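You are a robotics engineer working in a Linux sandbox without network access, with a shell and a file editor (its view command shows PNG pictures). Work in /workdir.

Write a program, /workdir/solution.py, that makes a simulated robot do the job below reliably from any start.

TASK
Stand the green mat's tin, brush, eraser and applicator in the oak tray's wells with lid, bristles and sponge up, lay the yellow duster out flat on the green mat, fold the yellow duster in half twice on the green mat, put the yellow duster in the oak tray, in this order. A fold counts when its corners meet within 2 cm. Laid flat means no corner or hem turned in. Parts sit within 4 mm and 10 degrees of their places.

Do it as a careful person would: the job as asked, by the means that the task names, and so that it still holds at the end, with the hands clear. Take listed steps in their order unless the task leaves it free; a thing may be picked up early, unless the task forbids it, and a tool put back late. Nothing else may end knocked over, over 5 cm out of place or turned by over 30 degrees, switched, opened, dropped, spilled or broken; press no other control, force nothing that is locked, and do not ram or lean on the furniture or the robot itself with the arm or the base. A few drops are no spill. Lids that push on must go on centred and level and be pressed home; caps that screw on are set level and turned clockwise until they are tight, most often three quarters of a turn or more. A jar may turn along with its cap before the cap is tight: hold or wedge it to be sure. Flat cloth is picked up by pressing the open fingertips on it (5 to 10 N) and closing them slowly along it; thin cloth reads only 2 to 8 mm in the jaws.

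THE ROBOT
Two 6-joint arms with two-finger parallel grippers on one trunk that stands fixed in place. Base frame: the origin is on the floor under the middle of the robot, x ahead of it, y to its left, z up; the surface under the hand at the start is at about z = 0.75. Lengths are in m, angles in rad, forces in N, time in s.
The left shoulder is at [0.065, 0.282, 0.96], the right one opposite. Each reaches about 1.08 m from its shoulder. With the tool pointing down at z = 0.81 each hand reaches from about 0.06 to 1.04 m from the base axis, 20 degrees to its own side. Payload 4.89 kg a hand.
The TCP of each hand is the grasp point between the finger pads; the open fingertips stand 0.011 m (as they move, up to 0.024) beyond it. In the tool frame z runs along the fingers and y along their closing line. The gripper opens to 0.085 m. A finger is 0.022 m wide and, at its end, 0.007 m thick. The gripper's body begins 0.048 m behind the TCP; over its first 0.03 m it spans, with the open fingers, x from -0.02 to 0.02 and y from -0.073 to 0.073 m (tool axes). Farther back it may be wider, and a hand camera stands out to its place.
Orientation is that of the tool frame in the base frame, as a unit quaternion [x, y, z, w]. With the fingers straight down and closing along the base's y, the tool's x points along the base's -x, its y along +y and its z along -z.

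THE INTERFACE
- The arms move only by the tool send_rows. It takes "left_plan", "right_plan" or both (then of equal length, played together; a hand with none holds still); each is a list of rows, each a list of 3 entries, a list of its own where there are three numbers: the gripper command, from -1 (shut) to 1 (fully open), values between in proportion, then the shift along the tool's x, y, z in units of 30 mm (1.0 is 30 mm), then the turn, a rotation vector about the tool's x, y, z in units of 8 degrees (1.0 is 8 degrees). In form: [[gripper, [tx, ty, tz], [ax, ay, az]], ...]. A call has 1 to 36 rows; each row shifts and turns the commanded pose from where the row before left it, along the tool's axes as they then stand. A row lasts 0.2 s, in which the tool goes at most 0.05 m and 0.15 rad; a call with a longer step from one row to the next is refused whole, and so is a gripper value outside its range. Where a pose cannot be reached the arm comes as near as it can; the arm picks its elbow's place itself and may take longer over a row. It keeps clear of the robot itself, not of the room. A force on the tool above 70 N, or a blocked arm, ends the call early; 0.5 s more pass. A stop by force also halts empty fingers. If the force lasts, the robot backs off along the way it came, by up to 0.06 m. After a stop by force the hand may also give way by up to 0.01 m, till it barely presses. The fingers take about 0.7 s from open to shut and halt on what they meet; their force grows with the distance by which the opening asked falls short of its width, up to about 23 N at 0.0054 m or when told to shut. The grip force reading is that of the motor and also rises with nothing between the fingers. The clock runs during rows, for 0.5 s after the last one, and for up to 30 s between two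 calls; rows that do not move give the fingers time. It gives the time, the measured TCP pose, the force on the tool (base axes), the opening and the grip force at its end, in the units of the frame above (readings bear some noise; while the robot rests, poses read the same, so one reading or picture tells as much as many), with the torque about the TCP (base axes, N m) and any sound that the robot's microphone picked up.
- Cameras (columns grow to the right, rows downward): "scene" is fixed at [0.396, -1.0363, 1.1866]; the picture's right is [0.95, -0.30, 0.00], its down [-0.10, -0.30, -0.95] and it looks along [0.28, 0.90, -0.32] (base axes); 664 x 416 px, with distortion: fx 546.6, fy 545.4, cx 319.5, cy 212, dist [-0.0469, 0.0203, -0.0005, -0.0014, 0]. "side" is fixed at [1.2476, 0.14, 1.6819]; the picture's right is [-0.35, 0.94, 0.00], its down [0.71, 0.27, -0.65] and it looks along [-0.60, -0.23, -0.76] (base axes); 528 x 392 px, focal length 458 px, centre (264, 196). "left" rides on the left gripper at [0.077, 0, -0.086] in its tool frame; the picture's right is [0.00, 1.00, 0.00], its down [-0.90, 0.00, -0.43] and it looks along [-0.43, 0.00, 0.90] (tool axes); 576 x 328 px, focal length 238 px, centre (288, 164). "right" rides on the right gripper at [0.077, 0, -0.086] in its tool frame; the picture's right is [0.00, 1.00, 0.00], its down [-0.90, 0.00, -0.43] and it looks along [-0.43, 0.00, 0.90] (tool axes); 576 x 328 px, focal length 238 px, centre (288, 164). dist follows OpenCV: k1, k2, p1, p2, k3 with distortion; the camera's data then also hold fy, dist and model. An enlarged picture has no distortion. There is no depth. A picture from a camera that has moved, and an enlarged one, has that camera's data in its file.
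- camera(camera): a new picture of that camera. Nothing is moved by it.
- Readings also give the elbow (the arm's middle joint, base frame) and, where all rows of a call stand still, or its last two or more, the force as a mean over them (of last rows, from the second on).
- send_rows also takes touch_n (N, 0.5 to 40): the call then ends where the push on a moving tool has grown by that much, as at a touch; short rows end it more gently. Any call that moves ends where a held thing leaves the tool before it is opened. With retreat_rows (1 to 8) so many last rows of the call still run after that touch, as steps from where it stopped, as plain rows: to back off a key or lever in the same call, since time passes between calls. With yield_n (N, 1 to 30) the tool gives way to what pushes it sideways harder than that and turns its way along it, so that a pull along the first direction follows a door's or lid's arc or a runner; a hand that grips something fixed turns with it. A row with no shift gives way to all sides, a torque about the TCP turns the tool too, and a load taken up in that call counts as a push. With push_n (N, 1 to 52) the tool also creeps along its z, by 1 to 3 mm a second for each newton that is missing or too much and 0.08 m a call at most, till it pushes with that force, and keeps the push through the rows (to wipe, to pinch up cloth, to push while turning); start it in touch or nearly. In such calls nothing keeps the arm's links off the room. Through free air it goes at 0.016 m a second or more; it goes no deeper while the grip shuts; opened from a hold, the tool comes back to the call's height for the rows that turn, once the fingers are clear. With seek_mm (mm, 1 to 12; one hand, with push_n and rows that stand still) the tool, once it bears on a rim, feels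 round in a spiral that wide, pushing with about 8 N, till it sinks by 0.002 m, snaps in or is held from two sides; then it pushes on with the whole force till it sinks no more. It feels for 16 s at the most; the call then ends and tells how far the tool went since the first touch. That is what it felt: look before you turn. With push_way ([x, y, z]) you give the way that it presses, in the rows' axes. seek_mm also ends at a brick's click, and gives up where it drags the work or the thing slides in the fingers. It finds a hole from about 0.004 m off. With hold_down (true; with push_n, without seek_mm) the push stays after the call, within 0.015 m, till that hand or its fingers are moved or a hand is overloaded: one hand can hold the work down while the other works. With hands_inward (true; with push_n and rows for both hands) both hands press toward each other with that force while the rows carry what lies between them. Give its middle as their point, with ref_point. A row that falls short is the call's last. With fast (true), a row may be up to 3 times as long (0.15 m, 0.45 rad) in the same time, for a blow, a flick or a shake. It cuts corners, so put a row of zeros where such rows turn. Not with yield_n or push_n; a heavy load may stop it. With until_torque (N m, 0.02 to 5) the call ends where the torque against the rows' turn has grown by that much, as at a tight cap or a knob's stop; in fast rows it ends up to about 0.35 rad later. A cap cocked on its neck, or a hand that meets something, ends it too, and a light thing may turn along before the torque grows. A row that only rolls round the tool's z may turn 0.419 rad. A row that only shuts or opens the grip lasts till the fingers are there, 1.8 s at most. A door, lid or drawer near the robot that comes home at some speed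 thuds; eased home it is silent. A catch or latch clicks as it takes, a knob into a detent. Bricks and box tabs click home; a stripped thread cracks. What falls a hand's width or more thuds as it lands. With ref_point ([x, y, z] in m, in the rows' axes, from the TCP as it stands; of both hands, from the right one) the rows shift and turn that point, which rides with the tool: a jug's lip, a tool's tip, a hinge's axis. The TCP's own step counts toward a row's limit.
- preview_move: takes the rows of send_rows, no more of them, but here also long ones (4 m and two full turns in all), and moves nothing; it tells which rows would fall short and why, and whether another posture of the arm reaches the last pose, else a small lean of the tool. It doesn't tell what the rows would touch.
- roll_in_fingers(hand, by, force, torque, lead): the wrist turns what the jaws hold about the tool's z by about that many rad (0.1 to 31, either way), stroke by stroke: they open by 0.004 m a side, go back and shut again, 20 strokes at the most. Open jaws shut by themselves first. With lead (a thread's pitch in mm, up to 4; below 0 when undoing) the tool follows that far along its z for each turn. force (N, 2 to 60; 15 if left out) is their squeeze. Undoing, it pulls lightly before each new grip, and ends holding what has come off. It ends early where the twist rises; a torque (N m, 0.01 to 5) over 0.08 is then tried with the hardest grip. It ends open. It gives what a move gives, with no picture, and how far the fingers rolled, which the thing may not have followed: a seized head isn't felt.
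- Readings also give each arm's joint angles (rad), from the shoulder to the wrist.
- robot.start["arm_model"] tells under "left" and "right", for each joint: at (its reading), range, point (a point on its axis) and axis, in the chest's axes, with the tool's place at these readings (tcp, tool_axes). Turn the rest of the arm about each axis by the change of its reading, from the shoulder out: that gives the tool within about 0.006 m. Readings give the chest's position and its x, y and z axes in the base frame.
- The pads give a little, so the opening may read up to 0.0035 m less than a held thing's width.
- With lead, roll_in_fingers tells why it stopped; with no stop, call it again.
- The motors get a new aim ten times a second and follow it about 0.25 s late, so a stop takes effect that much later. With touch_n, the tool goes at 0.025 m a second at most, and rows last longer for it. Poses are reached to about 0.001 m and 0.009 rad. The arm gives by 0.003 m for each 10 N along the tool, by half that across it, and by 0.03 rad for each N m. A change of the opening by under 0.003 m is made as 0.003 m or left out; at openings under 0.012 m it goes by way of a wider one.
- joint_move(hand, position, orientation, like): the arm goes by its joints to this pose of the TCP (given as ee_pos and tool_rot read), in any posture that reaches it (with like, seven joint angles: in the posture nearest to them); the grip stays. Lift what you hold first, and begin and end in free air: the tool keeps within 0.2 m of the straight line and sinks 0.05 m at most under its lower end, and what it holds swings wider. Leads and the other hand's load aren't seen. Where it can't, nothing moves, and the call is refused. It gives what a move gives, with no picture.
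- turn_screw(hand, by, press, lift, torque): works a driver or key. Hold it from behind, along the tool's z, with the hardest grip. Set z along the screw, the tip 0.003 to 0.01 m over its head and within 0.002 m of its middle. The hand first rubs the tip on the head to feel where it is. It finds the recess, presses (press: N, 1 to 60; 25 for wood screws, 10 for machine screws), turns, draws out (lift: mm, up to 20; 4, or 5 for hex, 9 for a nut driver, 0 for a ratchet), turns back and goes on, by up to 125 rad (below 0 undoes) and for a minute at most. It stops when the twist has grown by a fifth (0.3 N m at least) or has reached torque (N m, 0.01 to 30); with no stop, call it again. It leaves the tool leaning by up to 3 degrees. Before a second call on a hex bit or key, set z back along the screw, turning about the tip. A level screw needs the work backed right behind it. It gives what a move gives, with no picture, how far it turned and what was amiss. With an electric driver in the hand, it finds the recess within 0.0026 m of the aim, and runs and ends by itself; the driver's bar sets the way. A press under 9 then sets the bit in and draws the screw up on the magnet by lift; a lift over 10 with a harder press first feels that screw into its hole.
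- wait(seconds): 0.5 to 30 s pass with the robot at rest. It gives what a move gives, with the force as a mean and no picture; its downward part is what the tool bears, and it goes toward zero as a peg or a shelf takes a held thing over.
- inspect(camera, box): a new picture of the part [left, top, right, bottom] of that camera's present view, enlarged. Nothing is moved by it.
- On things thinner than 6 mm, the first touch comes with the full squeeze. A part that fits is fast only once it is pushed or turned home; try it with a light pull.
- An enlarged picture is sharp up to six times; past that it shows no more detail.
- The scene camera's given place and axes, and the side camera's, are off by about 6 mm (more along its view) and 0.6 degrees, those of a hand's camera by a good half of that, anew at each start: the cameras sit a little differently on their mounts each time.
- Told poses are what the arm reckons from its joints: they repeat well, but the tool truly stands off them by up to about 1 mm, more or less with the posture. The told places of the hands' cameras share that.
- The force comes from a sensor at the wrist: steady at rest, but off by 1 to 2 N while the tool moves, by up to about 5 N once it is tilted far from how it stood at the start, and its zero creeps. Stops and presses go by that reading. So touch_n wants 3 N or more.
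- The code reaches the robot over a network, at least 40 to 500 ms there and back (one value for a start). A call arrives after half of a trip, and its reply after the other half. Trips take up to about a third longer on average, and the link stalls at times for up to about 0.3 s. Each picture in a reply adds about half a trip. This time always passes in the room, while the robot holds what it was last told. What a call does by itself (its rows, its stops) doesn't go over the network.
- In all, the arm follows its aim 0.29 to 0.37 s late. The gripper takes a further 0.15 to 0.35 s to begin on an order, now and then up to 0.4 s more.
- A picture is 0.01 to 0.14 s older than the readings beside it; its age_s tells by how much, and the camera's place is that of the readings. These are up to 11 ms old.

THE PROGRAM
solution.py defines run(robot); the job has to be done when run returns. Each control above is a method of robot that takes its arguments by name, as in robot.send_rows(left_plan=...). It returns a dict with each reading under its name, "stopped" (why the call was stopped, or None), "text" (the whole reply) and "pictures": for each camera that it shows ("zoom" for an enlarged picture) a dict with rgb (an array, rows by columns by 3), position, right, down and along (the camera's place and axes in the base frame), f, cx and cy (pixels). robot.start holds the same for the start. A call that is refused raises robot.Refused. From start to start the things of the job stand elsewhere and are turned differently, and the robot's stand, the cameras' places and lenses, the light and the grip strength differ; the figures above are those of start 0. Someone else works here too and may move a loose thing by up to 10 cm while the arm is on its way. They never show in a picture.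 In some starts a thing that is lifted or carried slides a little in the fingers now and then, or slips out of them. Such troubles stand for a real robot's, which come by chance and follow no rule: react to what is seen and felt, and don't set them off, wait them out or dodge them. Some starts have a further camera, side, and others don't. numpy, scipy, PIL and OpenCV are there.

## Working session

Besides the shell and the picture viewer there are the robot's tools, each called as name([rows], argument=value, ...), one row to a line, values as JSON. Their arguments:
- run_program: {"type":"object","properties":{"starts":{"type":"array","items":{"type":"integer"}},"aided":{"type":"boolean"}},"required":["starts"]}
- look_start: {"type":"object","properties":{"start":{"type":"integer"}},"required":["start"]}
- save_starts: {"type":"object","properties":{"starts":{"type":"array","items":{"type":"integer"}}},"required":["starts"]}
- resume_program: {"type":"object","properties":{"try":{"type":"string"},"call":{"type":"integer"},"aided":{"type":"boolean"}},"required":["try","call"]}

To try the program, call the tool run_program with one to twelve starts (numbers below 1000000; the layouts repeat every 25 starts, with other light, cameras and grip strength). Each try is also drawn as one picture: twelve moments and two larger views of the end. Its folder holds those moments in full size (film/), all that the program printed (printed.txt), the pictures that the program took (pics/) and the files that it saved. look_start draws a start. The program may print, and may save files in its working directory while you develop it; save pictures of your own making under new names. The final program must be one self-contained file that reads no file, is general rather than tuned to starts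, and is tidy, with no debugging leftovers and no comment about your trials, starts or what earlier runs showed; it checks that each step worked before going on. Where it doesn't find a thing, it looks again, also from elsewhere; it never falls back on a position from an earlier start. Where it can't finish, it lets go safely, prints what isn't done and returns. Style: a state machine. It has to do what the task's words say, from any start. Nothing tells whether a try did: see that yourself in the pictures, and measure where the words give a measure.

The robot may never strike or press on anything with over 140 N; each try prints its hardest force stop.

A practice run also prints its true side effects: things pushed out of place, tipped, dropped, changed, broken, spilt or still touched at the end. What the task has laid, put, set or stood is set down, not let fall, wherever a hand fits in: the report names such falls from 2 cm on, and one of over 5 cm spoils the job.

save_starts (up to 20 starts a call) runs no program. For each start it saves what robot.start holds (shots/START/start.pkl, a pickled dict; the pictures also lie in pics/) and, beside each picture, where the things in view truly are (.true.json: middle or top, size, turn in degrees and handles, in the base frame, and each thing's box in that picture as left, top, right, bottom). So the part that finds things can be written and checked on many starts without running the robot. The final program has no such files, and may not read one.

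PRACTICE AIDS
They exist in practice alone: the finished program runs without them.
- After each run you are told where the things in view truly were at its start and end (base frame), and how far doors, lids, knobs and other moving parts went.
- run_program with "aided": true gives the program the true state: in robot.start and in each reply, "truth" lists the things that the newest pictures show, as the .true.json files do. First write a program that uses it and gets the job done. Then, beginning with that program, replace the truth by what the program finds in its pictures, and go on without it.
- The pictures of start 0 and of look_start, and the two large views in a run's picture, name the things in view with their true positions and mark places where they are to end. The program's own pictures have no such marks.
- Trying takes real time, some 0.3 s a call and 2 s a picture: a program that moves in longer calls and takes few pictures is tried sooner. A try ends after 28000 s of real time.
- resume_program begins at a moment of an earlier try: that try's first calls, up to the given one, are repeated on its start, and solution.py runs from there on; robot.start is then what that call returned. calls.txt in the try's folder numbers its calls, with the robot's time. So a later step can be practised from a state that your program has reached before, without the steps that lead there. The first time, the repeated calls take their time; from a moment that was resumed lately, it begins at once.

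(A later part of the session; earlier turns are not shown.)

run_program(starts=[228,229,230,231,232,233,234,235,236,237,238,239], aided=false)

```text
start 228: the program ran to its end; ended at 446 s after 272 calls; force stops 0; side effects: none; picture: runs/092_start228/film.png
truly, at the start (base frame, m): red dubbin tin middle [0.692, 0.165, 0.773], turned -90.0 degrees; goat-hair buffing brush middle [0.69, 0.087, 0.779], turned -4.0 degrees; sponge-tipped applicator middle [0.692, -0.042, 0.794], turned -90.0 degrees; suede eraser middle [0.709, 0.012, 0.781], turned -175.0 degrees; yellow duster middle [0.755, 0.303, 0.766], its own corners [[0.657, 0.342, 0.751], [0.661, 0.261, 0.758], [0.848, 0.306, 0.751], [0.777, 0.405, 0.751]], 29% lying open; green mat top [0.85, -0.26, 0.759], turned 180.0 degrees; oak tray top [0.958, 0.075, 0.765], turned 180.0 degrees; steel applicator holder middle [0.692, -0.042, 0.766], turned -90.0 degrees; green mat middle [0.85, -0.14, 0.754], turned -90.0 degrees
truly, at the end (base frame, m): red dubbin tin middle [0.811, 0.14, 0.779], turned -67.0 degrees; goat-hair buffing brush middle [0.786, 0.043, 0.791], turned -91.0 degrees; sponge-tipped applicator middle [0.831, 0.002, 0.796], turned -50.0 degrees; suede eraser middle [0.832, 0.061, 0.787], turned 90.0 degrees; yellow duster middle [0.755, 0.303, 0.766], its own corners [[0.657, 0.342, 0.751], [0.661, 0.261, 0.758], [0.848, 0.306, 0.751], [0.777, 0.405, 0.751]], 29% lying open; green mat top [0.85, -0.26, 0.759], turned 180.0 degrees; oak tray top [0.954, 0.074, 0.765], turned 179.0 degrees
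truly, parts that move: brown carton back bottom flap turns from 90 (shut) to 0 (open) degrees: 0 at the start, 0 to 0 on the way, 0 at the end; brown carton right bottom flap turns from 90 (shut) to 0 (open) degrees: -0 at the start, -0 to -0 on the way, -0 at the end; brown carton front bottom flap turns from 90 (shut) to 0 (open) degrees: 0 at the start, 0 to 0 on the way, 0 at the end; brown carton left bottom flap turns from 90 (shut) to 0 (open) degrees: 0 at the start, 0 to 0 on the way, 0 at the end
stow: it slipped out of the fingers
stow: the brush was not found
stow: the brush was not found
stow: the brush was not found
stow: the brush was not found
stow: the brush was not found
stow: the brush was not found
stow: the brush was not found
stow: the brush was not found
Not done: the kit in its wells
Not done: the duster laid flat
Not done: the duster folded twice
Not done: the duster in the tray

start 229: the program ran to its end; ended at 933 s after 441 calls; force stops 0; side effects: none; picture: runs/092_start229/film.png
truly, at the start (base frame, m): red dubbin tin middle [0.698, 0.041, 0.773], turned -107.0 degrees; goat-hair buffing brush middle [0.69, -0.063, 0.779], turned -4.0 degrees; sponge-tipped applicator middle [0.692, -0.192, 0.794], turned -90.0 degrees; suede eraser middle [0.657, -0.116, 0.781], turned -102.0 degrees; yellow duster middle [0.744, 0.194, 0.766], its own corners [[0.623, 0.215, 0.757], [0.657, 0.143, 0.761], [0.831, 0.201, 0.751], [0.744, 0.295, 0.751]], 29% lying open; green mat top [0.85, -0.41, 0.759], turned 180.0 degrees; oak tray top [0.958, -0.075, 0.765], turned 180.0 degrees; steel applicator holder middle [0.692, -0.192, 0.766], turned -90.0 degrees; green mat middle [0.85, -0.29, 0.754], turned -90.0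 degrees
truly, at the end (base frame, m): red dubbin tin middle [0.814, -0.01, 0.779], turned -66.0 degrees; goat-hair buffing brush middle [0.791, -0.113, 0.785], turned 90.0 degrees; sponge-tipped applicator middle [0.836, -0.148, 0.796], turned -110.0 degrees; suede eraser middle [0.836, -0.089, 0.787], turned -90.0 degrees; yellow duster middle [0.963, -0.068, 0.769], its own corners [[1.032, -0.137, 0.785], [1.03, -0.125, 0.765], [1.026, -0.133, 0.768], [1.033, -0.132, 0.783]], 26% lying open; green mat top [0.85, -0.41, 0.759], turned -180.0 degrees; oak tray top [0.958, -0.075, 0.765], turned -180.0 degrees
The duster lies flat, 0.295 by 0.295 m.
The duster lies folded on the mat, its corners within 0.009 m.
The duster lies in the tray, its corners within 0.010 m.

start 230: the program ran to its end; ended at 649 s after 350 calls; force stops 0; side effects: none; picture: runs/092_start230/film.png
truly, at the start (base frame, m): red dubbin tin middle [0.536, 0.186, 0.773], turned 81.0 degrees; goat-hair buffing brush middle [0.54, 0.087, 0.779], turned -4.0 degrees; sponge-tipped applicator middle [0.542, -0.042, 0.794], turned -90.0 degrees; suede eraser middle [0.482, -0.088, 0.781], turned -158.0 degrees; yellow duster middle [0.61, 0.346, 0.766], its own corners [[0.518, 0.379, 0.751], [0.513, 0.301, 0.76], [0.711, 0.342, 0.751], [0.696, 0.426, 0.751]], 32% lying open; green mat top [0.7, -0.26, 0.759], turned 180.0 degrees; oak tray top [0.808, 0.075, 0.765], turned 180.0 degrees; steel applicator holder middle [0.542, -0.042, 0.766], turned -90.0 degrees; canvas white lid middle [0.8, 0.36, 0.764], turned -105.0 degrees; black polish lid middle [0.81, 0.26, 0.764], turned -80.0 degrees; canvas white tin middle [0.8, 0.36, 0.758], turned -105.0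 degrees; black polish tin middle [0.81, 0.26, 0.758], turned -80.0 degrees; green mat middle [0.7, -0.14, 0.754], turned -90.0 degrees; black polish dauber middle [0.812, 0.48, 0.764], turned 10.0 degrees; oak valet tray middle [0.762, 0.075, 0.774], turned -90.0 degrees; brown polish lid middle [0.9, 0.32, 0.764], turned -60.0 degrees
truly, at the end (base frame, m): red dubbin tin middle [0.665, 0.139, 0.779], turned 106.0 degrees; goat-hair buffing brush middle [0.64, 0.037, 0.785], turned -90.0 degrees; sponge-tipped applicator middle [0.686, 0.002, 0.796], turned -50.0 degrees; suede eraser middle [0.686, 0.061, 0.787], turned 90.0 degrees; yellow duster middle [0.812, 0.075, 0.768], its own corners [[0.882, 0.009, 0.77], [0.882, 0.009, 0.779], [0.882, 0.01, 0.766], [0.884, 0.008, 0.766]], 26% lying open; green mat top [0.7, -0.26, 0.759], turned 180.0 degrees; oak tray top [0.808, 0.075, 0.765], turned 180.0 degrees; beige rag middle [0.642, -0.619, 0.767], its own corners [[0.653, -0.625, 0.753], [0.725, -0.666, 0.753], [0.574, -0.722, 0.757], [0.57, -0.579, 0.753]], 38% lying open
stow: the eraser had to be stood level on the mat first
The duster lies flat, 0.295 by 0.296 m.
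The duster lies folded on the mat, its corners within 0.009 m.
The duster lies in the tray, its corners within 0.009 m.

start 231: the program ran to its end; ended at 627 s after 335 calls; force stops 0; side effects: none; picture: runs/092_start231/film.png
truly, at the start (base frame, m): red dubbin tin middle [0.549, 0.095, 0.773], turned -114.0 degrees; goat-hair buffing brush middle [0.613, -0.021, 0.779], turned 79.0 degrees; sponge-tipped applicator middle [0.592, -0.142, 0.794], turned -90.0 degrees; suede eraser middle [0.598, -0.094, 0.781], turned 3.0 degrees; yellow duster middle [0.633, 0.281, 0.765], its own corners [[0.531, 0.286, 0.751], [0.553, 0.21, 0.761], [0.731, 0.298, 0.751], [0.617, 0.38, 0.751]], 30% lying open; green mat top [0.75, -0.36, 0.759], turned 180.0 degrees; oak tray top [0.858, -0.025, 0.765], turned 180.0 degrees; canvas white lid middle [0.85, 0.26, 0.764], turned -105.0 degrees; canvas white tin middle [0.85, 0.26, 0.758], turned -105.0 degrees; black polish lid middle [0.86, 0.16, 0.764], turned -80.0 degrees; steel applicator holder middle [0.592, -0.142, 0.766], turned -90.0 degrees; black polish tin middle [0.86, 0.16, 0.758], turned -80.0 degrees; black polish dauber middle [0.862, 0.38, 0.764], turned 10.0 degrees; green mat middle [0.75, -0.24, 0.754], turned -90.0 degrees; brown polish lid middle [0.95, 0.22, 0.764], turned -60.0 degrees; white-bristled dauber middle [0.863, 0.44, 0.764], turned 5.0 degrees
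truly, at the end (base frame, m): red dubbin tin middle [0.713, 0.039, 0.779], turned -95.0 degrees; goat-hair buffing brush middle [0.691, -0.063, 0.785], turned 90.0 degrees; sponge-tipped applicator middle [0.736, -0.098, 0.796], turned -50.0 degrees; suede eraser middle [0.735, -0.04, 0.787], turned -90.0 degrees; yellow duster middle [0.857, -0.027, 0.768], its own corners [[0.923, -0.099, 0.767], [0.92, -0.099, 0.768], [0.921, -0.1, 0.771], [0.922, -0.099, 0.766]], 25% lying open; green mat top [0.75, -0.36, 0.759], turned 180.0 degrees; oak tray top [0.858, -0.025, 0.765], turned -180.0 degrees
stow: it has been moved
The duster lies flat, 0.298 by 0.296 m.
The duster lies folded on the mat, its corners within 0.006 m.
The duster lies in the tray, its corners within 0.005 m.

start 232: the program ran to its end; ended at 920 s after 448 calls; force stops 0; side effects: none; picture: runs/092_start232/film.png
truly, at the start (base frame, m): red dubbin tin middle [0.556, 0.215, 0.773], turned 130.0 degrees; goat-hair buffing brush middle [0.59, 0.137, 0.779], turned -4.0 degrees; sponge-tipped applicator middle [0.592, 0.008, 0.794], turned -90.0 degrees; suede eraser middle [0.533, 0.027, 0.781], turned -106.0 degrees; yellow duster middle [0.648, 0.433, 0.767], its own corners [[0.562, 0.451, 0.751], [0.57, 0.38, 0.765], [0.734, 0.445, 0.751], [0.641, 0.527, 0.751]], 26% lying open; green mat top [0.75, -0.21, 0.759], turned 180.0 degrees; oak tray top [0.858, 0.125, 0.765], turned 180.0 degrees; steel applicator holder middle [0.592, 0.008, 0.766], turned -90.0 degrees; green mat middle [0.75, -0.09, 0.754], turned -90.0 degrees; canvas white lid middle [0.85, 0.41, 0.764], turned -105.0 degrees; black polish lid middle [0.86, 0.31, 0.764], turned -80.0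 degrees; canvas white tin middle [0.85, 0.41, 0.758], turned -105.0 degrees; black polish tin middle [0.86, 0.31, 0.758], turned -80.0 degrees; black polish dauber middle [0.862, 0.53, 0.764], turned 10.0 degrees; oak valet tray middle [0.812, 0.125, 0.774], turned -90.0 degrees
truly, at the end (base frame, m): red dubbin tin middle [0.715, 0.192, 0.779], turned 165.0 degrees; goat-hair buffing brush middle [0.691, 0.089, 0.785], turned -89.0 degrees; sponge-tipped applicator middle [0.736, 0.053, 0.796], turned -50.0 degrees; suede eraser middle [0.737, 0.113, 0.787], turned -91.0 degrees; yellow duster middle [0.858, 0.127, 0.768], its own corners [[0.921, 0.052, 0.773], [0.924, 0.056, 0.766], [0.925, 0.054, 0.767], [0.921, 0.053, 0.772]], 26% lying open; green mat top [0.75, -0.21, 0.759], turned 180.0 degrees; oak tray top [0.858, 0.126, 0.765], turned 180.0 degrees; beige rag middle [0.692, -0.569, 0.767], its own corners [[0.703, -0.575, 0.753], [0.775, -0.616, 0.753], [0.624, -0.672, 0.757], [0.62, -0.529, 0.753]], 38% lying open
stow: it slipped out of the fingers
stow: the eraser had to be stood level on the mat first
The duster lies flat, 0.297 by 0.297 m.
The duster lies folded on the mat, its corners within 0.009 m.
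The duster lies in the tray, its corners within 0.008 m.

start 233: the program ran to its end; ended at 1719 s after 806 calls; force stops 0; side effects: none; picture: runs/092_start233/film.png
truly, at the start (base frame, m): red dubbin tin middle [0.559, 0.079, 0.773], turned -118.0 degrees; goat-hair buffing brush middle [0.572, -0.036, 0.779], turned -144.0 degrees; sponge-tipped applicator middle [0.592, -0.142, 0.794], turned -90.0 degrees; suede eraser middle [0.537, -0.202, 0.781], turned -55.0 degrees; yellow duster middle [0.632, 0.245, 0.766], its own corners [[0.56, 0.294, 0.751], [0.531, 0.218, 0.76], [0.722, 0.226, 0.751], [0.71, 0.33, 0.751]], 30% lying open; green mat top [0.75, -0.36, 0.759], turned 180.0 degrees; oak tray top [0.858, -0.025, 0.765], turned 180.0 degrees; green mat middle [0.75, -0.24, 0.754], turned -90.0 degrees; steel applicator holder middle [0.592, -0.142, 0.766], turned -90.0 degrees; oak valet tray middle [0.812, -0.025, 0.774], turned -90.0 degrees; black polish lid middle [0.86, 0.16, 0.764], turned -80.0 degrees; canvas white lid middle [0.85, 0.26, 0.764], turned -105.0 degrees; black polish tin middle [0.86, 0.16, 0.758], turned -80.0 degrees; canvas white tin middle [0.85, 0.26, 0.758], turned -105.0 degrees; black polish dauber middle [0.862, 0.38, 0.764], turned 10.0 degrees
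truly, at the end (base frame, m): red dubbin tin middle [0.716, 0.042, 0.779], turned -81.0 degrees; goat-hair buffing brush middle [0.692, -0.061, 0.785], turned 89.0 degrees; sponge-tipped applicator middle [0.736, -0.096, 0.796], turned -51.0 degrees; suede eraser middle [0.737, -0.038, 0.787], turned -91.0 degrees; yellow duster middle [0.859, -0.026, 0.768], its own corners [[0.925, -0.098, 0.768], [0.927, -0.096, 0.769], [0.926, -0.099, 0.77], [0.922, -0.096, 0.766]], 26% lying open; green mat top [0.75, -0.36, 0.759], turned 180.0 degrees; oak tray top [0.86, -0.026, 0.765], turned 179.0 degrees
The duster lies flat, 0.293 by 0.299 m.
fold: the strip's end did not come to lie straight
The duster lies flat, 0.292 by 0.297 m.
The duster lies folded on the mat, its corners within 0.007 m.
check_tray: the duster did not arrive folded in the tray
The duster lies flat, 0.295 by 0.295 m.
The duster lies folded on the mat, its corners within 0.008 m.
The duster lies in the tray, its corners within 0.006 m.

start 234: the program ran to its end; ended at 2427 s after 1061 calls; force stops 0; side effects: none; picture: runs/092_start234/film.png
truly, at the start (base frame, m): red dubbin tin middle [0.602, 0.085, 0.773], turned 9.0 degrees; goat-hair buffing brush middle [0.602, -0.037, 0.779], turned -61.0 degrees; sponge-tipped applicator middle [0.592, -0.142, 0.794], turned -90.0 degrees; suede eraser middle [0.543, -0.204, 0.781], turned 139.0 degrees; yellow duster middle [0.626, 0.257, 0.768], its own corners [[0.529, 0.299, 0.751], [0.527, 0.218, 0.759], [0.711, 0.248, 0.751], [0.662, 0.363, 0.768]], 30% lying open; green mat top [0.75, -0.36, 0.759], turned 180.0 degrees; oak tray top [0.858, -0.025, 0.765], turned 180.0 degrees; steel applicator holder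 middle [0.592, -0.142, 0.766], turned -90.0 degrees; green mat middle [0.75, -0.24, 0.754], turned -90.0 degrees; oak valet tray middle [0.812, -0.025, 0.774], turned -90.0 degrees; canvas white lid middle [0.85, 0.26, 0.764], turned -105.0 degrees
truly, at the end (base frame, m): red dubbin tin middle [0.714, 0.038, 0.779], turned 30.0 degrees; goat-hair buffing brush middle [0.692, -0.062, 0.785], turned -90.0 degrees; sponge-tipped applicator middle [0.736, -0.098, 0.796], turned -50.0 degrees; suede eraser middle [0.737, -0.04, 0.787], turned 90.0 degrees; yellow duster middle [0.863, -0.028, 0.768], its own corners [[0.936, -0.095, 0.769], [0.926, -0.083, 0.772], [0.927, -0.1, 0.771], [0.926, -0.097, 0.768]], 26% lying open; green mat top [0.751, -0.36, 0.759], turned -180.0 degrees; oak tray top [0.859, -0.025, 0.765], turned -180.0 degrees
The duster lies flat, 0.295 by 0.297 m.
The duster lies folded on the mat, its corners within 0.009 m.
check_tray: the duster did not arrive folded in the tray
The duster lies flat, 0.293 by 0.297 m.
The duster lies folded on the mat, its corners within 0.005 m.
check_tray: the duster does not lie as a folded square
spread: no two opposite corners of the duster could be taken
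The duster lies flat, 0.291 by 0.296 m.
check_fold: the folds' corners do not meet on the mat
The duster lies flat, 0.294 by 0.296 m.
The duster lies folded on the mat, its corners within 0.016 m.
The duster lies in the tray, its corners within 0.013 m.

start 235: the program ran to its end; ended at 667 s after 355 calls; force stops 0; side effects: none; picture: runs/092_start235/film.png
truly, at the start (base frame, m): red dubbin tin middle [0.66, 0.227, 0.773], turned -69.0 degrees; goat-hair buffing brush middle [0.69, 0.137, 0.779], turned -4.0 degrees; sponge-tipped applicator middle [0.692, 0.008, 0.794], turned -90.0 degrees; suede eraser middle [0.636, -0.053, 0.781], turned 119.0 degrees; yellow duster middle [0.75, 0.445, 0.768], its own corners [[0.659, 0.469, 0.751], [0.663, 0.389, 0.76], [0.833, 0.463, 0.751], [0.8, 0.552, 0.751]], 27% lying open; green mat top [0.85, -0.21, 0.759], turned 180.0 degrees; oak tray top [0.958, 0.125, 0.765], turned 180.0 degrees; steel applicator holder middle [0.692, 0.008, 0.766], turned -90.0 degrees; green mat middle [0.85, -0.09, 0.754], turned -90.0 degrees; canvas white lid middle [0.95, 0.41, 0.764], turned -105.0 degrees; canvas white tin middle [0.95, 0.41, 0.758], turned -105.0 degrees; black polish dauber middle [0.962, 0.53, 0.764], turned 10.0 degrees; black polish lid middle [0.96, 0.31, 0.764], turned -80.0 degrees; beige rag middle [0.792, -0.569, 0.767], its own corners [[0.803, -0.575, 0.753], [0.875, -0.616, 0.753], [0.724, -0.672, 0.757], [0.72, -0.529, 0.753]], 38% lying open
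truly, at the end (base frame, m): red dubbin tin middle [0.813, 0.19, 0.779], turned 11.0 degrees; goat-hair buffing brush middle [0.789, 0.088, 0.785], turned -90.0 degrees; sponge-tipped applicator middle [0.834, 0.053, 0.796], turned -50.0 degrees; suede eraser middle [0.834, 0.11, 0.787], turned 90.0 degrees; yellow duster middle [0.953, 0.124, 0.768], its own corners [[1.014, 0.047, 0.767], [1.012, 0.052, 0.773], [1.017, 0.048, 0.781], [1.014, 0.049, 0.766]], 25% lying open; green mat top [0.85, -0.21, 0.759], turned 180.0 degrees; oak tray top [0.957, 0.125, 0.765], turned 180.0 degrees
stow: it has been moved
The duster lies flat, 0.297 by 0.295 m.
The duster lies folded on the mat, its corners within 0.009 m.
The duster lies in the tray, its corners within 0.007 m.

start 236: the program ran to its end; ended at 799 s after 374 calls; force stops 0; side effects: none; picture: runs/092_start236/film.png
truly, at the start (base frame, m): red dubbin tin middle [0.536, -0.215, 0.773], turned -155.0 degrees; goat-hair buffing brush middle [0.59, -0.013, 0.779], turned -4.0 degrees; sponge-tipped applicator middle [0.592, -0.142, 0.794], turned -90.0 degrees; suede eraser middle [0.587, 0.052, 0.781], turned 32.0 degrees; yellow duster middle [0.638, 0.219, 0.765], its own corners [[0.548, 0.226, 0.751], [0.552, 0.153, 0.759], [0.737, 0.234, 0.751], [0.616, 0.308, 0.751]], 33% lying open; green mat top [0.75, -0.36, 0.759], turned 180.0 degrees; oak tray top [0.858, -0.025, 0.765], turned 180.0 degrees; green mat middle [0.75, -0.24, 0.754], turned -90.0 degrees; steel applicator holder middle [0.592, -0.142, 0.766], turned -90.0 degrees
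truly, at the end (base frame, m): red dubbin tin middle [0.714, 0.037, 0.779], turned -111.0 degrees; goat-hair buffing brush middle [0.692, -0.065, 0.785], turned -90.0 degrees; sponge-tipped applicator middle [0.735, -0.1, 0.796], turned -50.0 degrees; suede eraser middle [0.735, -0.041, 0.787], turned -89.0 degrees; yellow duster middle [0.856, -0.029, 0.768], its own corners [[0.921, -0.1, 0.767], [0.919, -0.105, 0.771], [0.922, -0.103, 0.772], [0.922, -0.102, 0.766]], 26% lying open; green mat top [0.75, -0.36, 0.759], turned 180.0 degrees; oak tray top [0.858, -0.026, 0.765], turned -180.0 degrees
truly, parts that move: brown carton back bottom flap turns from 90 (shut) to 0 (open) degrees: 0 at the start, 0 to 0 on the way, 0 at the end; brown carton right bottom flap turns from 90 (shut) to 0 (open) degrees: -0 at the start, -0 to -0 on the way, -0 at the end; brown carton front bottom flap turns from 90 (shut) to 0 (open) degrees: 0 at the start, 0 to 0 on the way, 0 at the end; brown carton left bottom flap turns from 90 (shut) to 0 (open) degrees: 0 at the start, 0 to 0 on the way, 0 at the end
stow: the tin had to be stood level on the mat first
stow: it has been moved
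The duster lies flat, 0.296 by 0.296 m.
The duster lies folded on the mat, its corners within 0.008 m.
The duster lies in the tray, its corners within 0.004 m.

start 237: the program ran to its end; ended at 1704 s after 698 calls; force stops 0; side effects: none; picture: runs/092_start237/film.png
truly, at the start (base frame, m): red dubbin tin middle [0.595, 0.165, 0.773], turned 38.0 degrees; goat-hair buffing brush middle [0.64, 0.087, 0.779], turned -4.0 degrees; sponge-tipped applicator middle [0.642, -0.042, 0.794], turned -90.0 degrees; suede eraser middle [0.606, 0.03, 0.781], turned -43.0 degrees; yellow duster middle [0.71, 0.305, 0.766], its own corners [[0.605, 0.318, 0.767], [0.624, 0.246, 0.758], [0.807, 0.33, 0.751], [0.699, 0.389, 0.751]], 29% lying open; green mat top [0.8, -0.26, 0.759], turned 180.0 degrees; oak tray top [0.908, 0.075, 0.765], turned 180.0 degrees; steel applicator holder middle [0.642, -0.042, 0.766], turned -90.0 degrees; green mat middle [0.8, -0.14, 0.754], turned -90.0 degrees
truly, at the end (base frame, m): red dubbin tin middle [0.765, 0.14, 0.779], turned 58.0 degrees; goat-hair buffing brush middle [0.742, 0.037, 0.785], turned -90.0 degrees; sponge-tipped applicator middle [0.787, 0.001, 0.796], turned -50.0 degrees; suede eraser middle [0.786, 0.061, 0.787], turned -90.0 degrees; yellow duster middle [0.911, 0.074, 0.768], its own corners [[0.984, 0.006, 0.777], [0.98, 0.008, 0.765], [0.982, 0.005, 0.766], [0.984, 0.008, 0.774]], 26% lying open; green mat top [0.8, -0.26, 0.759], turned -180.0 degrees; oak tray top [0.908, 0.075, 0.765], turned -180.0 degrees
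truly, parts that move: brown carton back bottom flap turns from 90 (shut) to 0 (open) degrees: 0 at the start, 0 to 0 on the way, 0 at the end; brown carton front bottom flap turns from 90 (shut) to 0 (open) degrees: 0 at the start, 0 to 0 on the way, 0 at the end; brown carton left bottom flap turns from 90 (shut) to 0 (open) degrees: 0 at the start, 0 to 0 on the way, 0 at the end
The duster lies flat, 0.292 by 0.295 m.
fold: the strip's end did not come to lie straight
lay_out: the duster is not in the fingers
The duster lies flat, 0.292 by 0.296 m.
The duster lies folded on the mat, its corners within 0.014 m.
The duster lies in the tray, its corners within 0.012 m.

start 238: the program ran to its end; ended at 713 s after 351 calls; force stops 0; side effects: none; picture: runs/092_start238/film.png
truly, at the start (base frame, m): red dubbin tin middle [0.513, 0.155, 0.773], turned 53.0 degrees; goat-hair buffing brush middle [0.54, 0.037, 0.779], turned -4.0 degrees; sponge-tipped applicator middle [0.542, -0.092, 0.794], turned -90.0 degrees; suede eraser middle [0.485, -0.148, 0.781], turned -125.0 degrees; yellow duster middle [0.602, 0.3, 0.768], its own corners [[0.517, 0.341, 0.756], [0.508, 0.257, 0.759], [0.698, 0.309, 0.751], [0.612, 0.407, 0.751]], 27% lying open; green mat top [0.7, -0.31, 0.759], turned 180.0 degrees; oak tray top [0.808, 0.025, 0.765], turned 180.0 degrees; green mat middle [0.7, -0.19, 0.754], turned -90.0 degrees; steel applicator holder middle [0.542, -0.092, 0.766], turned -90.0 degrees; canvas white lid middle [0.8, 0.31, 0.764], turned -105.0 degrees; canvas white tin middle [0.8, 0.31, 0.758], turned -105.0 degrees; black polish lid middle [0.81, 0.21, 0.764], turned -80.0 degrees; black polish tin middle [0.81, 0.21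, 0.758], turned -80.0 degrees; black polish dauber middle [0.812, 0.43, 0.764], turned 10.0 degrees; white-bristled dauber middle [0.813, 0.49, 0.764], turned 5.0 degrees; oak valet tray middle [0.762, 0.025, 0.774], turned -90.0 degrees
truly, at the end (base frame, m): red dubbin tin middle [0.664, 0.088, 0.779], turned 14.0 degrees; goat-hair buffing brush middle [0.641, -0.014, 0.785], turned -90.0 degrees; sponge-tipped applicator middle [0.686, -0.048, 0.796], turned -50.0 degrees; suede eraser middle [0.685, 0.011, 0.787], turned -90.0 degrees; yellow duster middle [0.801, 0.03, 0.768], its own corners [[0.875, -0.041, 0.77], [0.857, -0.036, 0.765], [0.859, -0.046, 0.766], [0.871, -0.048, 0.767]], 27% lying open; green mat top [0.7, -0.31, 0.759], turned 180.0 degrees; oak tray top [0.808, 0.025, 0.765], turned -180.0 degrees
stow: the tin had to be stood level on the mat first
stow: the eraser had to be stood level on the mat first
The duster lies flat, 0.295 by 0.295 m.
The duster lies folded on the mat, its corners within 0.011 m.
The duster lies in the tray, its corners within 0.014 m.

start 239: the program ran to its end; ended at 1498 s after 644 calls; force stops 0; side effects: none; picture: runs/092_start239/film.png
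truly, at the start (base frame, m): red dubbin tin middle [0.569, 0.167, 0.772], turned -39.0 degrees; goat-hair buffing brush middle [0.556, 0.05, 0.779], turned -123.0 degrees; sponge-tipped applicator middle [0.592, -0.092, 0.794], turned -90.0 degrees; suede eraser middle [0.592, -0.027, 0.781], turned -10.0 degrees; yellow duster middle [0.64, 0.336, 0.767], its own corners [[0.547, 0.338, 0.751], [0.563, 0.262, 0.76], [0.737, 0.366, 0.751], [0.657, 0.458, 0.751]], 28% lying open; green mat top [0.75, -0.31, 0.759], turned 180.0 degrees; oak tray top [0.858, 0.025, 0.765], turned 180.0 degrees; green mat middle [0.75, -0.19, 0.754], turned -90.0 degrees; steel applicator holder middle [0.592, -0.092, 0.766], turned -90.0 degrees; canvas white lid middle [0.85, 0.31, 0.764], turned -105.0 degrees; black-bristled shoe brush middle [0.831, -0.631, 0.768], turned -108.0 degrees; beige rag middle [0.692, -0.669, 0.767], its own corners [[0.703, -0.675, 0.753], [0.775, -0.716, 0.753], [0.624, -0.772, 0.757], [0.62, -0.629, 0.753]], 38% lying open; black polish lid middle [0.86, 0.21, 0.764], turned -80.0 degrees; canvas white tin middle [0.85, 0.31, 0.758], turned -105.0 degrees; oak valet tray middle [0.812, 0.025, 0.774], turned -90.0 degrees
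truly, at the end (base frame, m): red dubbin tin middle [0.714, 0.089, 0.779], turned 1.0 degrees; goat-hair buffing brush middle [0.691, -0.013, 0.785], turned -90.0 degrees; sponge-tipped applicator middle [0.737, -0.048, 0.796], turned -50.0 degrees; suede eraser middle [0.737, 0.011, 0.787], turned -90.0 degrees; yellow duster middle [0.863, 0.024, 0.768], its own corners [[0.93, -0.045, 0.774], [0.93, -0.043, 0.767], [0.933, -0.047, 0.769], [0.92, -0.031, 0.775]], 26% lying open; green mat top [0.75, -0.31, 0.759], turned 180.0 degrees; oak tray top [0.858, 0.025, 0.765], turned 180.0 degrees
stow: the tin was not found
stow: the fingers did not close on it
stow: the tin had to be stood level on the mat first
The duster lies flat, 0.289 by 0.293 m.
fold: the strip's end did not come to lie straight
The duster lies flat, 0.296 by 0.295 m.
The duster lies folded on the mat, its corners within 0.011 m.
The duster lies in the tray, its corners within 0.006 m.
```

```bash
cat > /tmp/e92.py <<'E'
import numpy as np, itertools, math
D={229:[[1.032,-0.137,0.785],[1.03,-0.125,0.765],[1.026,-0.133,0.768],[1.033,-0.132,0.783]],
230:[[0.882,0.009,0.77],[0.882,0.009,0.779],[0.882,0.01,0.766],[0.884,0.008,0.766]],
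231:[[0.923,-0.099,0.767],[0.92,-0.099,0.768],[0.921,-0.1,0.771],[0.922,-0.099,0.766]],
232:[[0.921,0.052,0.773],[0.924,0.056,0.766],[0.925,0.054,0.767],[0.921,0.053,0.772]],
233:[[0.925,-0.098,0.768],[0.927,-0.096,0.769],[0.926,-0.099,0.77],[0.922,-0.096,0.766]],
234:[[0.936,-0.095,0.769],[0.926,-0.083,0.772],[0.927,-0.1,0.771],[0.926,-0.097,0.768]],
235:[[1.014,0.047,0.767],[1.012,0.052,0.773],[1.017,0.048,0.781],[1.014,0.049,0.766]],
236:[[0.921,-0.1,0.767],[0.919,-0.105,0.771],[0.922,-0.103,0.772],[0.922,-0.102,0.766]],
237:[[0.984,0.006,0.777],[0.98,0.008,0.765],[0.982,0.005,0.766],[0.984,0.008,0.774]],
238:[[0.875,-0.041,0.77],[0.857,-0.036,0.765],[0.859,-0.046,0.766],[0.871,-0.048,0.767]],
239:[[0.93,-0.045,0.774],[0.93,-0.043,0.767],[0.933,-0.047,0.769],[0.92,-0.031,0.775]]}
K={229:((.958,-.075,0),(.814,-.01),(.791,-.113),(.836,-.148),(.836,-.089)),230:((.808,.075,0),(.665,.139),(.64,.037),(.686,.002),(.686,.061)),
231:((.858,-.025,0),(.713,.039),(.691,-.063),(.736,-.098),(.735,-.04)),232:((.858,.126,0),(.715,.192),(.691,.089),(.736,.053),(.737,.113)),
233:((.86,-.026,-1),(.716,.042),(.692,-.061),(.736,-.096),(.737,-.038)),234:((.859,-.025,0),(.714,.038),(.692,-.062),(.736,-.098),(.737,-.04)),
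235:((.957,.125,0),(.813,.19),(.789,.088),(.834,.053),(.834,.11)),236:((.858,-.026,0),(.714,.037),(.692,-.065),(.735,-.1),(.735,-.041)),
237:((.908,.075,0),(.765,.14),(.742,.037),(.787,.001),(.786,.061)),238:((.808,.025,0),(.664,.088),(.641,-.014),(.686,-.048),(.685,.011)),
239:((.858,.025,0),(.714,.089),(.691,-.013),(.737,-.048),(.737,.011))}
W=np.array([(-.036,.279),(-.059,.177),(-.014,.142),(-.014,.201)])-(.108,.215)
for s,C in D.items():
    C=np.array(C)*1000; (x,y,a),*it=K[s]; a=math.radians(a); R=np.array([[math.cos(a),-math.sin(a)],[math.sin(a),math.cos(a)]])
    print(s,'3D %.1f plan %.1f'%tuple(max(np.linalg.norm((p-q)[:k]) for p,q in itertools.combinations(C,2)) for k in(3,2)),'kit off',np.round(np.linalg.norm(np.array(it)-(x,y)-W@R.T,axis=1)*1000,1))
E
python3 /tmp/e92.py; cd /workdir/dev; sed -n 1,263p p5_kit.py
```

```text
229 3D 23.4 plan 12.2 kit off [1. 0. 0. 0.]
230 3D 13.2 plan 2.8 kit off [1. 1. 0. 0.]
231 3D 5.2 plan 3.0 kit off [1.  0.  0.  1.4]
232 3D 8.6 plan 5.0 kit off [2.2 1.  0.  1.4]
233 3D 6.4 plan 5.0 kit off [1.9 0.4 1.1 0.8]
234 3D 17.1 plan 17.0 kit off [1.4 1.  1.  1. ]
235 3D 15.3 plan 6.4 kit off [1.  1.4 1.4 1.4]
236 3D 6.7 plan 5.4 kit off [1.  1.4 1.4 1.4]
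237 3D 12.8 plan 4.5 kit off [1.4 1.  1.4 0. ]
238 3D 19.3 plan 18.7 kit off [1. 1. 0. 1.]
239 3D 21.5 plan 20.6 kit off [0. 0. 1. 1.]
from p4_eyes import *  # build: drop


# ---------------------------------------------------------------- stowing the kit

class Grip:
    """A hand's hold on an item: the tool's yaw from the item's heading, and the TCP's height over its foot."""

    def __init__(self, hand, item, twist, width):
        self.hand, self.item, self.twist, self.width = hand, item, twist, width
        self.rise = item.tips + fingertip(width)

    def pose(self, frame, foot):
        return at(frame.centre, foot + self.rise), tool(frame.angle + self.twist)

    def opening(self):
        return min(OPEN, self.width + 0.011)


class Kit:
    """Finds the tin, brush, eraser and applicator and stands them in their wells."""

    def __init__(self, rig, eyes, mat, tray):
        self.rig, self.eyes, self.mat, self.tray = rig, eyes, mat, tray
        self.calibrated = set()
        self.stowed = set()
        self.places = {}            # likely frames of each item that is not in its well, the best first
        self.ground = None          # a chart of the mat's near side
        self.grip = None            # on the item that is in hand

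    def well(self, name):
        well = ITEMS[name].well
        return Frame(self.tray.out(well.centre), self.tray.angle + well.angle)

    def level(self, xy):
        """The height of the table, the mat or the tray at this place."""
        local = self.tray.into(xy)
        if TRAY.beyond(local) < 0:
            return BLOCK_Z if local[0] < BLOCK_END else FLOOR_Z
        return MAT_Z if MAT.beyond(self.mat.into(xy)) < 0.003 else TABLE_Z

    def wells_middle(self):
        return at(self.tray.out((-0.09, 0.0)), BLOCK_Z)

    def survey(self, shift):
        """Looks over the mat's near side and notes where the tray and the loose items seem to be."""
        middle = self.mat.out((-0.13, 0.18)) + shift
        pictures = self.eyes.overview({"left": middle + (-0.02, 0.02)})
        tray = spot_tray(pictures)
        if tray and apart(tray.out((-0.09, 0.0)), self.wells_middle()[:2]) > 0.008:
            self.tray = tray
        self.ground = Chart(pictures, middle, np.array([0.3, 0.42]), MAT_Z + 0.01, 0.004)
        for name in ITEMS.keys() - self.stowed:
            shape = ITEMS[name].shape
            chart = Chart(pictures, middle, np.array([0.3, 0.42]), shape.z, 0.002)
            ranked = [(score - 5 * max(0.0, MAT.beyond(self.mat.into(frame.centre)) - 0.01)
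                       - 0.2 * (TRAY.beyond(self.tray.into(frame.centre)) < 0), frame)
                      for score, frame in shape.matches(chart, 0.008, 12)]
            self.places[name] = [frame for score, frame in sorted(ranked, key=lambda m: -m[0])[:3] if score > 0.3]

    def measure(self, hand, name, near, foot=MAT_Z):
        """Looks straight down on an item; gives its exact frame and the picture, or None for the frame."""
        shape = ITEMS[name].shape
        z = shape.z + foot - MAT_Z
        for _ in range(3):
            picture = self.eyes.peer(hand, at(near, z), 0.22, shape.size[0] / 2 + 0.035)
            found = shape.matches(Chart([picture], near, 0.1, z, 0.001), 0.005, 4)
            if not found or found[0][0] < 0.55:
                break
            edge = shape.edge + [0, 0, foot - MAT_Z, 0, 0]
            frame, rise, share = fit_edges([picture], [found[0][1]], edge, shape.contrast, [0.0], 0.02)
            note("measure", name, hand, found[0][0], frame.centre * 1000, math.degrees(frame.angle), rise * 1000, share)  # dbg
            if apart(frame.centre, near) > 0.012:
                near = frame.centre
            elif share > 0.55 and abs(rise[0]) < 0.02:
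                return frame, picture
            else:
                break
        return None, picture

    def hand_for(self, name, place):
        def strain(hand):
            return max(posture(hand, at(xy, 0.82), tool())[0] for xy in (place, self.well(name).centre))
        return "left" if strain("left") < max(MAX_SPAN - 0.02, strain("right")) else "right"

    def calibrate(self, hand):
        if hand not in self.calibrated:
            self.tray = self.eyes.calibrate(hand, self.tray)
            self.calibrated.add(hand)

    def refit_tray(self, hand):
        self.calibrate(hand)
        picture = self.eyes.peer(hand, self.wells_middle(), 0.22, 0.1)
        tray, _, share = fit_tray([picture], self.tray, 0.012)
        note("tray", hand, tray.centre * 1000, tray.angle, share)  # dbg
        if share < 0.2:
            raise Setback("the tray is not where it was")
        self.tray = tray

    def choose_grip(self, hand, name, frame, picture):
        """The grip that leaves the fingers most room, and the frames of the item before and after."""
        item, well = ITEMS[name], self.well(name)
        chart = Chart([picture], frame.centre, 0.08, MAT_Z + 0.02, 0.001)
        clutter = chart.seen & ~chart.bare & (item.shape.beyond(frame.into(chart.xy)) > 0.004)
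        room = ndimage.distance_transform_edt(~clutter) * chart.cell
        grip = Grip(hand, item, 0.0, item.shape.size[-1])
        pads = np.array([(x, side * (grip.opening() / 2 + y))
                         for x in (-0.011, 0, 0.011) for y in (0.002, 0.01) for side in (-1, 1)])

        def roll(angle):
            return abs(wrap(angle - heading(outward(hand, frame.centre))))

        def merit(angle):
            return min(0.006, chart.value(room, Frame(frame.centre, angle).out(pads)).min()) - 0.0005 * roll(angle)

        steps = 18 if item.shape.round else 2
        start = max(frame.angle + np.arange(steps) * 2 * math.pi / steps, key=merit)
        square = self.tray.angle if item.shape.round else well.angle
        end = min((square, square + math.pi), key=lambda angle: abs(wrap(angle - start)) + roll(angle))
        return grip, Frame(frame.centre, start), Frame(well.centre, end)

    def holding(self, grip):
        return abs(self.rig.gap(grip.hand) + 0.001 - grip.width) < 0.0045

    def still_there(self, hand, item, frame, foot):
        """Whether the item is seen at its place from close over it."""
        top = at(frame.centre, foot + item.height)
        picture = self.eyes.look(hand, top, item.shape.size[0] / 2 + 0.02)
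        seeming = picture.ground(picture.pixels(at(frame.centre, foot)), top[2])[:2] - frame.centre
        found = item.shape.matches(Chart([picture], top, 0.08, top[2], 0.001), 0.005, 12, seeming)
        note("before taking", [(s, (f.centre - frame.centre) * 1000) for s, f in found[:1]])  # dbg
        slack = 0.005 + 0.1 * item.shape.size[0]
        return any(score > 0.45 and apart(match.centre, frame.centre) < slack for score, match in found)

    def take(self, grip, frame, foot):
        rig, hand = self.rig, grip.hand
        top = foot + grip.item.height - grip.item.tips
        self.eyes.travel({hand: grip.pose(frame, top + 0.03)}, grip.opening())
        if not self.still_there(hand, grip.item, frame, foot):
            raise Setback("it has been moved")
        rig.settle(hand, grip.pose(frame, top + 0.01))
        if self.lower(grip, foot, 0.004, 6) > foot + 0.003:
            raise Setback("the fingers met something on the way down")
        rig.fingers([hand], [0.0, 0.0])
        self.grip = grip
        note("took", rig.gap(hand), rig.force(hand))  # dbg
        if not self.holding(grip):
            self.let_go(grip)
            raise Setback("the fingers did not close on it")

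    def carry(self, name, grip, start, goal):
        """Carries the item no higher than the things along its way demand."""
        way = np.linspace(start.centre, goal.centre, 30)
        others = [(other, self.well(other)) for other in self.stowed]
        others += [(other, frames[0]) for other, frames in self.places.items()
                   if frames and other != name and other not in self.stowed]
        margin = max(grip.item.shape.size[0] / 2, grip.width / 2 + 0.01) + 0.012
        z = max([BLOCK_Z + 0.006] + [FLOOR_Z + ITEMS[other].height for other, frame in others
                            if ITEMS[other].shape.beyond(frame.into(way)).min() < margin]) + 0.013
        stopped = self.rig.go(grip.hand, *[grip.pose(start, z)] * 3, grip.pose(goal, z), step=0.02)
        note("carried", z, stopped, self.rig.gap(grip.hand))  # dbg
        if not self.holding(grip):
            raise Setback("it slipped out of the fingers")
        if stopped:
            self.rig.go(grip.hand, (self.rig.aim[grip.hand][0] + 0.02 * UP, self.rig.aim[grip.hand][1]),
                        grip.pose(goal, z + 0.02), step=0.02)

    def lower(self, grip, foot, step=0.0015, touch_n=4):
        """Lowers the hand until it bears on something; gives the height of the item's foot."""
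        p, rot = self.rig.aim[grip.hand]
        drop = self.rig.pose(grip.hand)[0][2] - grip.rise - foot
        self.rig.go(grip.hand, (p - drop * UP, rot), step=step, touch_n=touch_n)
        return self.rig.pose(grip.hand)[0][2] - grip.rise

    def let_go(self, grip):
        rig, hand, self.grip = self.rig, grip.hand, None
        rig.fingers([hand], [max(rig.gap(hand), grip.width) + 0.008] * 2)
        rig.go(hand, shifted(hand, rig.aim[hand], 0.06 * UP), step=0.015)

    def put_down(self):
        """Stands whatever item is in hand on what lies below it."""
        if self.grip and self.rig.gap(self.grip.hand) > 0.004:
            self.lower(self.grip, TABLE_Z)
            self.let_go(self.grip)
        self.grip = None

    def set_aside(self, name, grip, start):
        """Stands the item on the nearest free part of the mat."""
        room = ndimage.distance_transform_edt(self.ground.green) * self.ground.cell
        need = max(grip.item.shape.size[0] / 2 + 0.012, grip.width / 2 + 0.02)
        cost = np.linalg.norm(self.ground.xy - start.centre, axis=-1) + 30 * np.maximum(0, need - room)
        spot = Frame(self.ground.place(np.unravel_index(cost.argmin(), cost.shape)), start.angle)
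        self.carry(name, grip, start, spot)
        self.lower(grip, MAT_Z - 0.025)
        self.let_go(grip)

    def insert(self, grip, goal):
        """Lowers the item into its well, feeling for it if all or one end lands on the rim; tells whether it is in."""
        rig, hand = self.rig, grip.hand
        rig.settle(hand, grip.pose(goal, BLOCK_Z + 0.012))
        first = foot = self.lower(grip, FLOOR_Z - 0.003)
        note("lowered", foot, rig.force(hand), (rig.pose(hand)[0][:2] - goal.centre) * 1000)  # dbg
        if foot > FLOOR_Z + 0.002:
            feel = {"seek_mm": 3} if foot > BLOCK_Z - 0.004 else {"yield_n": 1.5}
            rig.play({hand: [rig.aim[hand]] * 8}, push_n=7, **feel)
            foot = rig.pose(hand)[0][2] - grip.rise
            note("sought", feel, foot, rig.reply["stopped"], (rig.pose(hand)[0][:2] - goal.centre) * 1000)  # dbg
        if FLOOR_Z + 0.003 < foot < BLOCK_Z - 0.003 and not grip.item.shape.round:
            p, rot = rig.aim[hand]
            rig.play({hand: [(p + at(goal.axes[0] * mm / 1000, 0), rot) for mm in (1, 2, 3, 3, 1, -1, -2, -3, -3, -1, 0, 0)]}, push_n=5)
            foot = rig.pose(hand)[0][2] - grip.rise
            note("rocked", foot, rig.reply["stopped"], (rig.pose(hand)[0][:2] - goal.centre) * 1000)  # dbg
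        return foot < BLOCK_Z - 0.006 or foot < first - 0.007

    def seated(self, hand, name, swing=0.0):
        """Whether the item is seen to stand in its well, the right way up, by a camera that is turned by `swing`."""
        shape, spot = ITEMS[name].shape, self.well(name).centre
        z = shape.z + FLOOR_Z - MAT_Z
        picture = self.eyes.peer(hand, at(spot, z), 0.22, 0.09, swing=swing)
        tray, _, share = fit_tray([picture], self.tray, 0.012)
        self.tray = tray if share > 0.15 else self.tray
        well = self.well(name)
        frame, rise, share = fit_edges([picture], [well], shape.edge + [0, 0, FLOOR_Z - MAT_Z, 0, 0],
                                       shape.contrast, [0.0], 0.02)
        chart = Chart([picture], well.centre, 0.06, z, 0.001)
        filled = getattr(chart, shape.colour)[shape.beyond(well.into(chart.xy)) < -0.002].mean()
        note("seated", name, (frame.centre - well.centre) * 1000, np.array(rise) * 1000, share, filled)  # dbg
        return filled > 0.6 and share > 0.5 and apart(frame.centre, well.centre) < 0.003 and abs(rise[0]) < 0.008

    def find(self, name):
        """Looks closely at the item's likely places; gives the hand, its frame, the height of its foot and the picture."""
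        item, well, refitted = ITEMS[name], self.well(name), set()
        for place in self.places[name] + [well]:
            hand = self.hand_for(name, place.centre)
            if hand not in refitted:
                self.refit_tray(hand)
                refitted.add(hand)
            foot = self.level(place.centre)
            foot = FLOOR_Z + 0.005 if apart(place.centre, well.centre) < 0.012 else foot + item.stand * (foot == MAT_Z)
            frame, picture = self.measure(hand, name, place.centre, foot)
            if frame:
                return hand, frame, foot, picture
        raise Setback(f"the {name} was not found")

    def stow(self, name):
        """One try at taking an item from where it stands to its well."""
        hand, frame, foot, picture = self.find(name)
        askew = apart(frame.centre, self.well(name).centre) < 0.012
        if askew and self.seated(hand, name):
            return
        grip, start, goal = self.choose_grip(hand, name, frame, picture)
        self.take(grip, start, foot)
        if not ITEMS[name].stand and (askew or MAT.beyond(self.mat.into(start.centre)) > -0.006):
            self.set_aside(name, grip, start)
            raise Setback(f"the {name} had to be stood level on the mat first")
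        self.carry(name, grip, start, goal)
        if not self.insert(grip, goal):
            grip.rise += min(0.015, self.rig.pose(hand)[0][2] - grip.rise - FLOOR_Z)
            self.set_aside(name, grip, goal)
            raise Setback(f"the {name} did not go into its well")
        self.let_go(grip)
        if not self.seated(hand, name):
            raise Setback(f"the {name} does not stand in its well")
```

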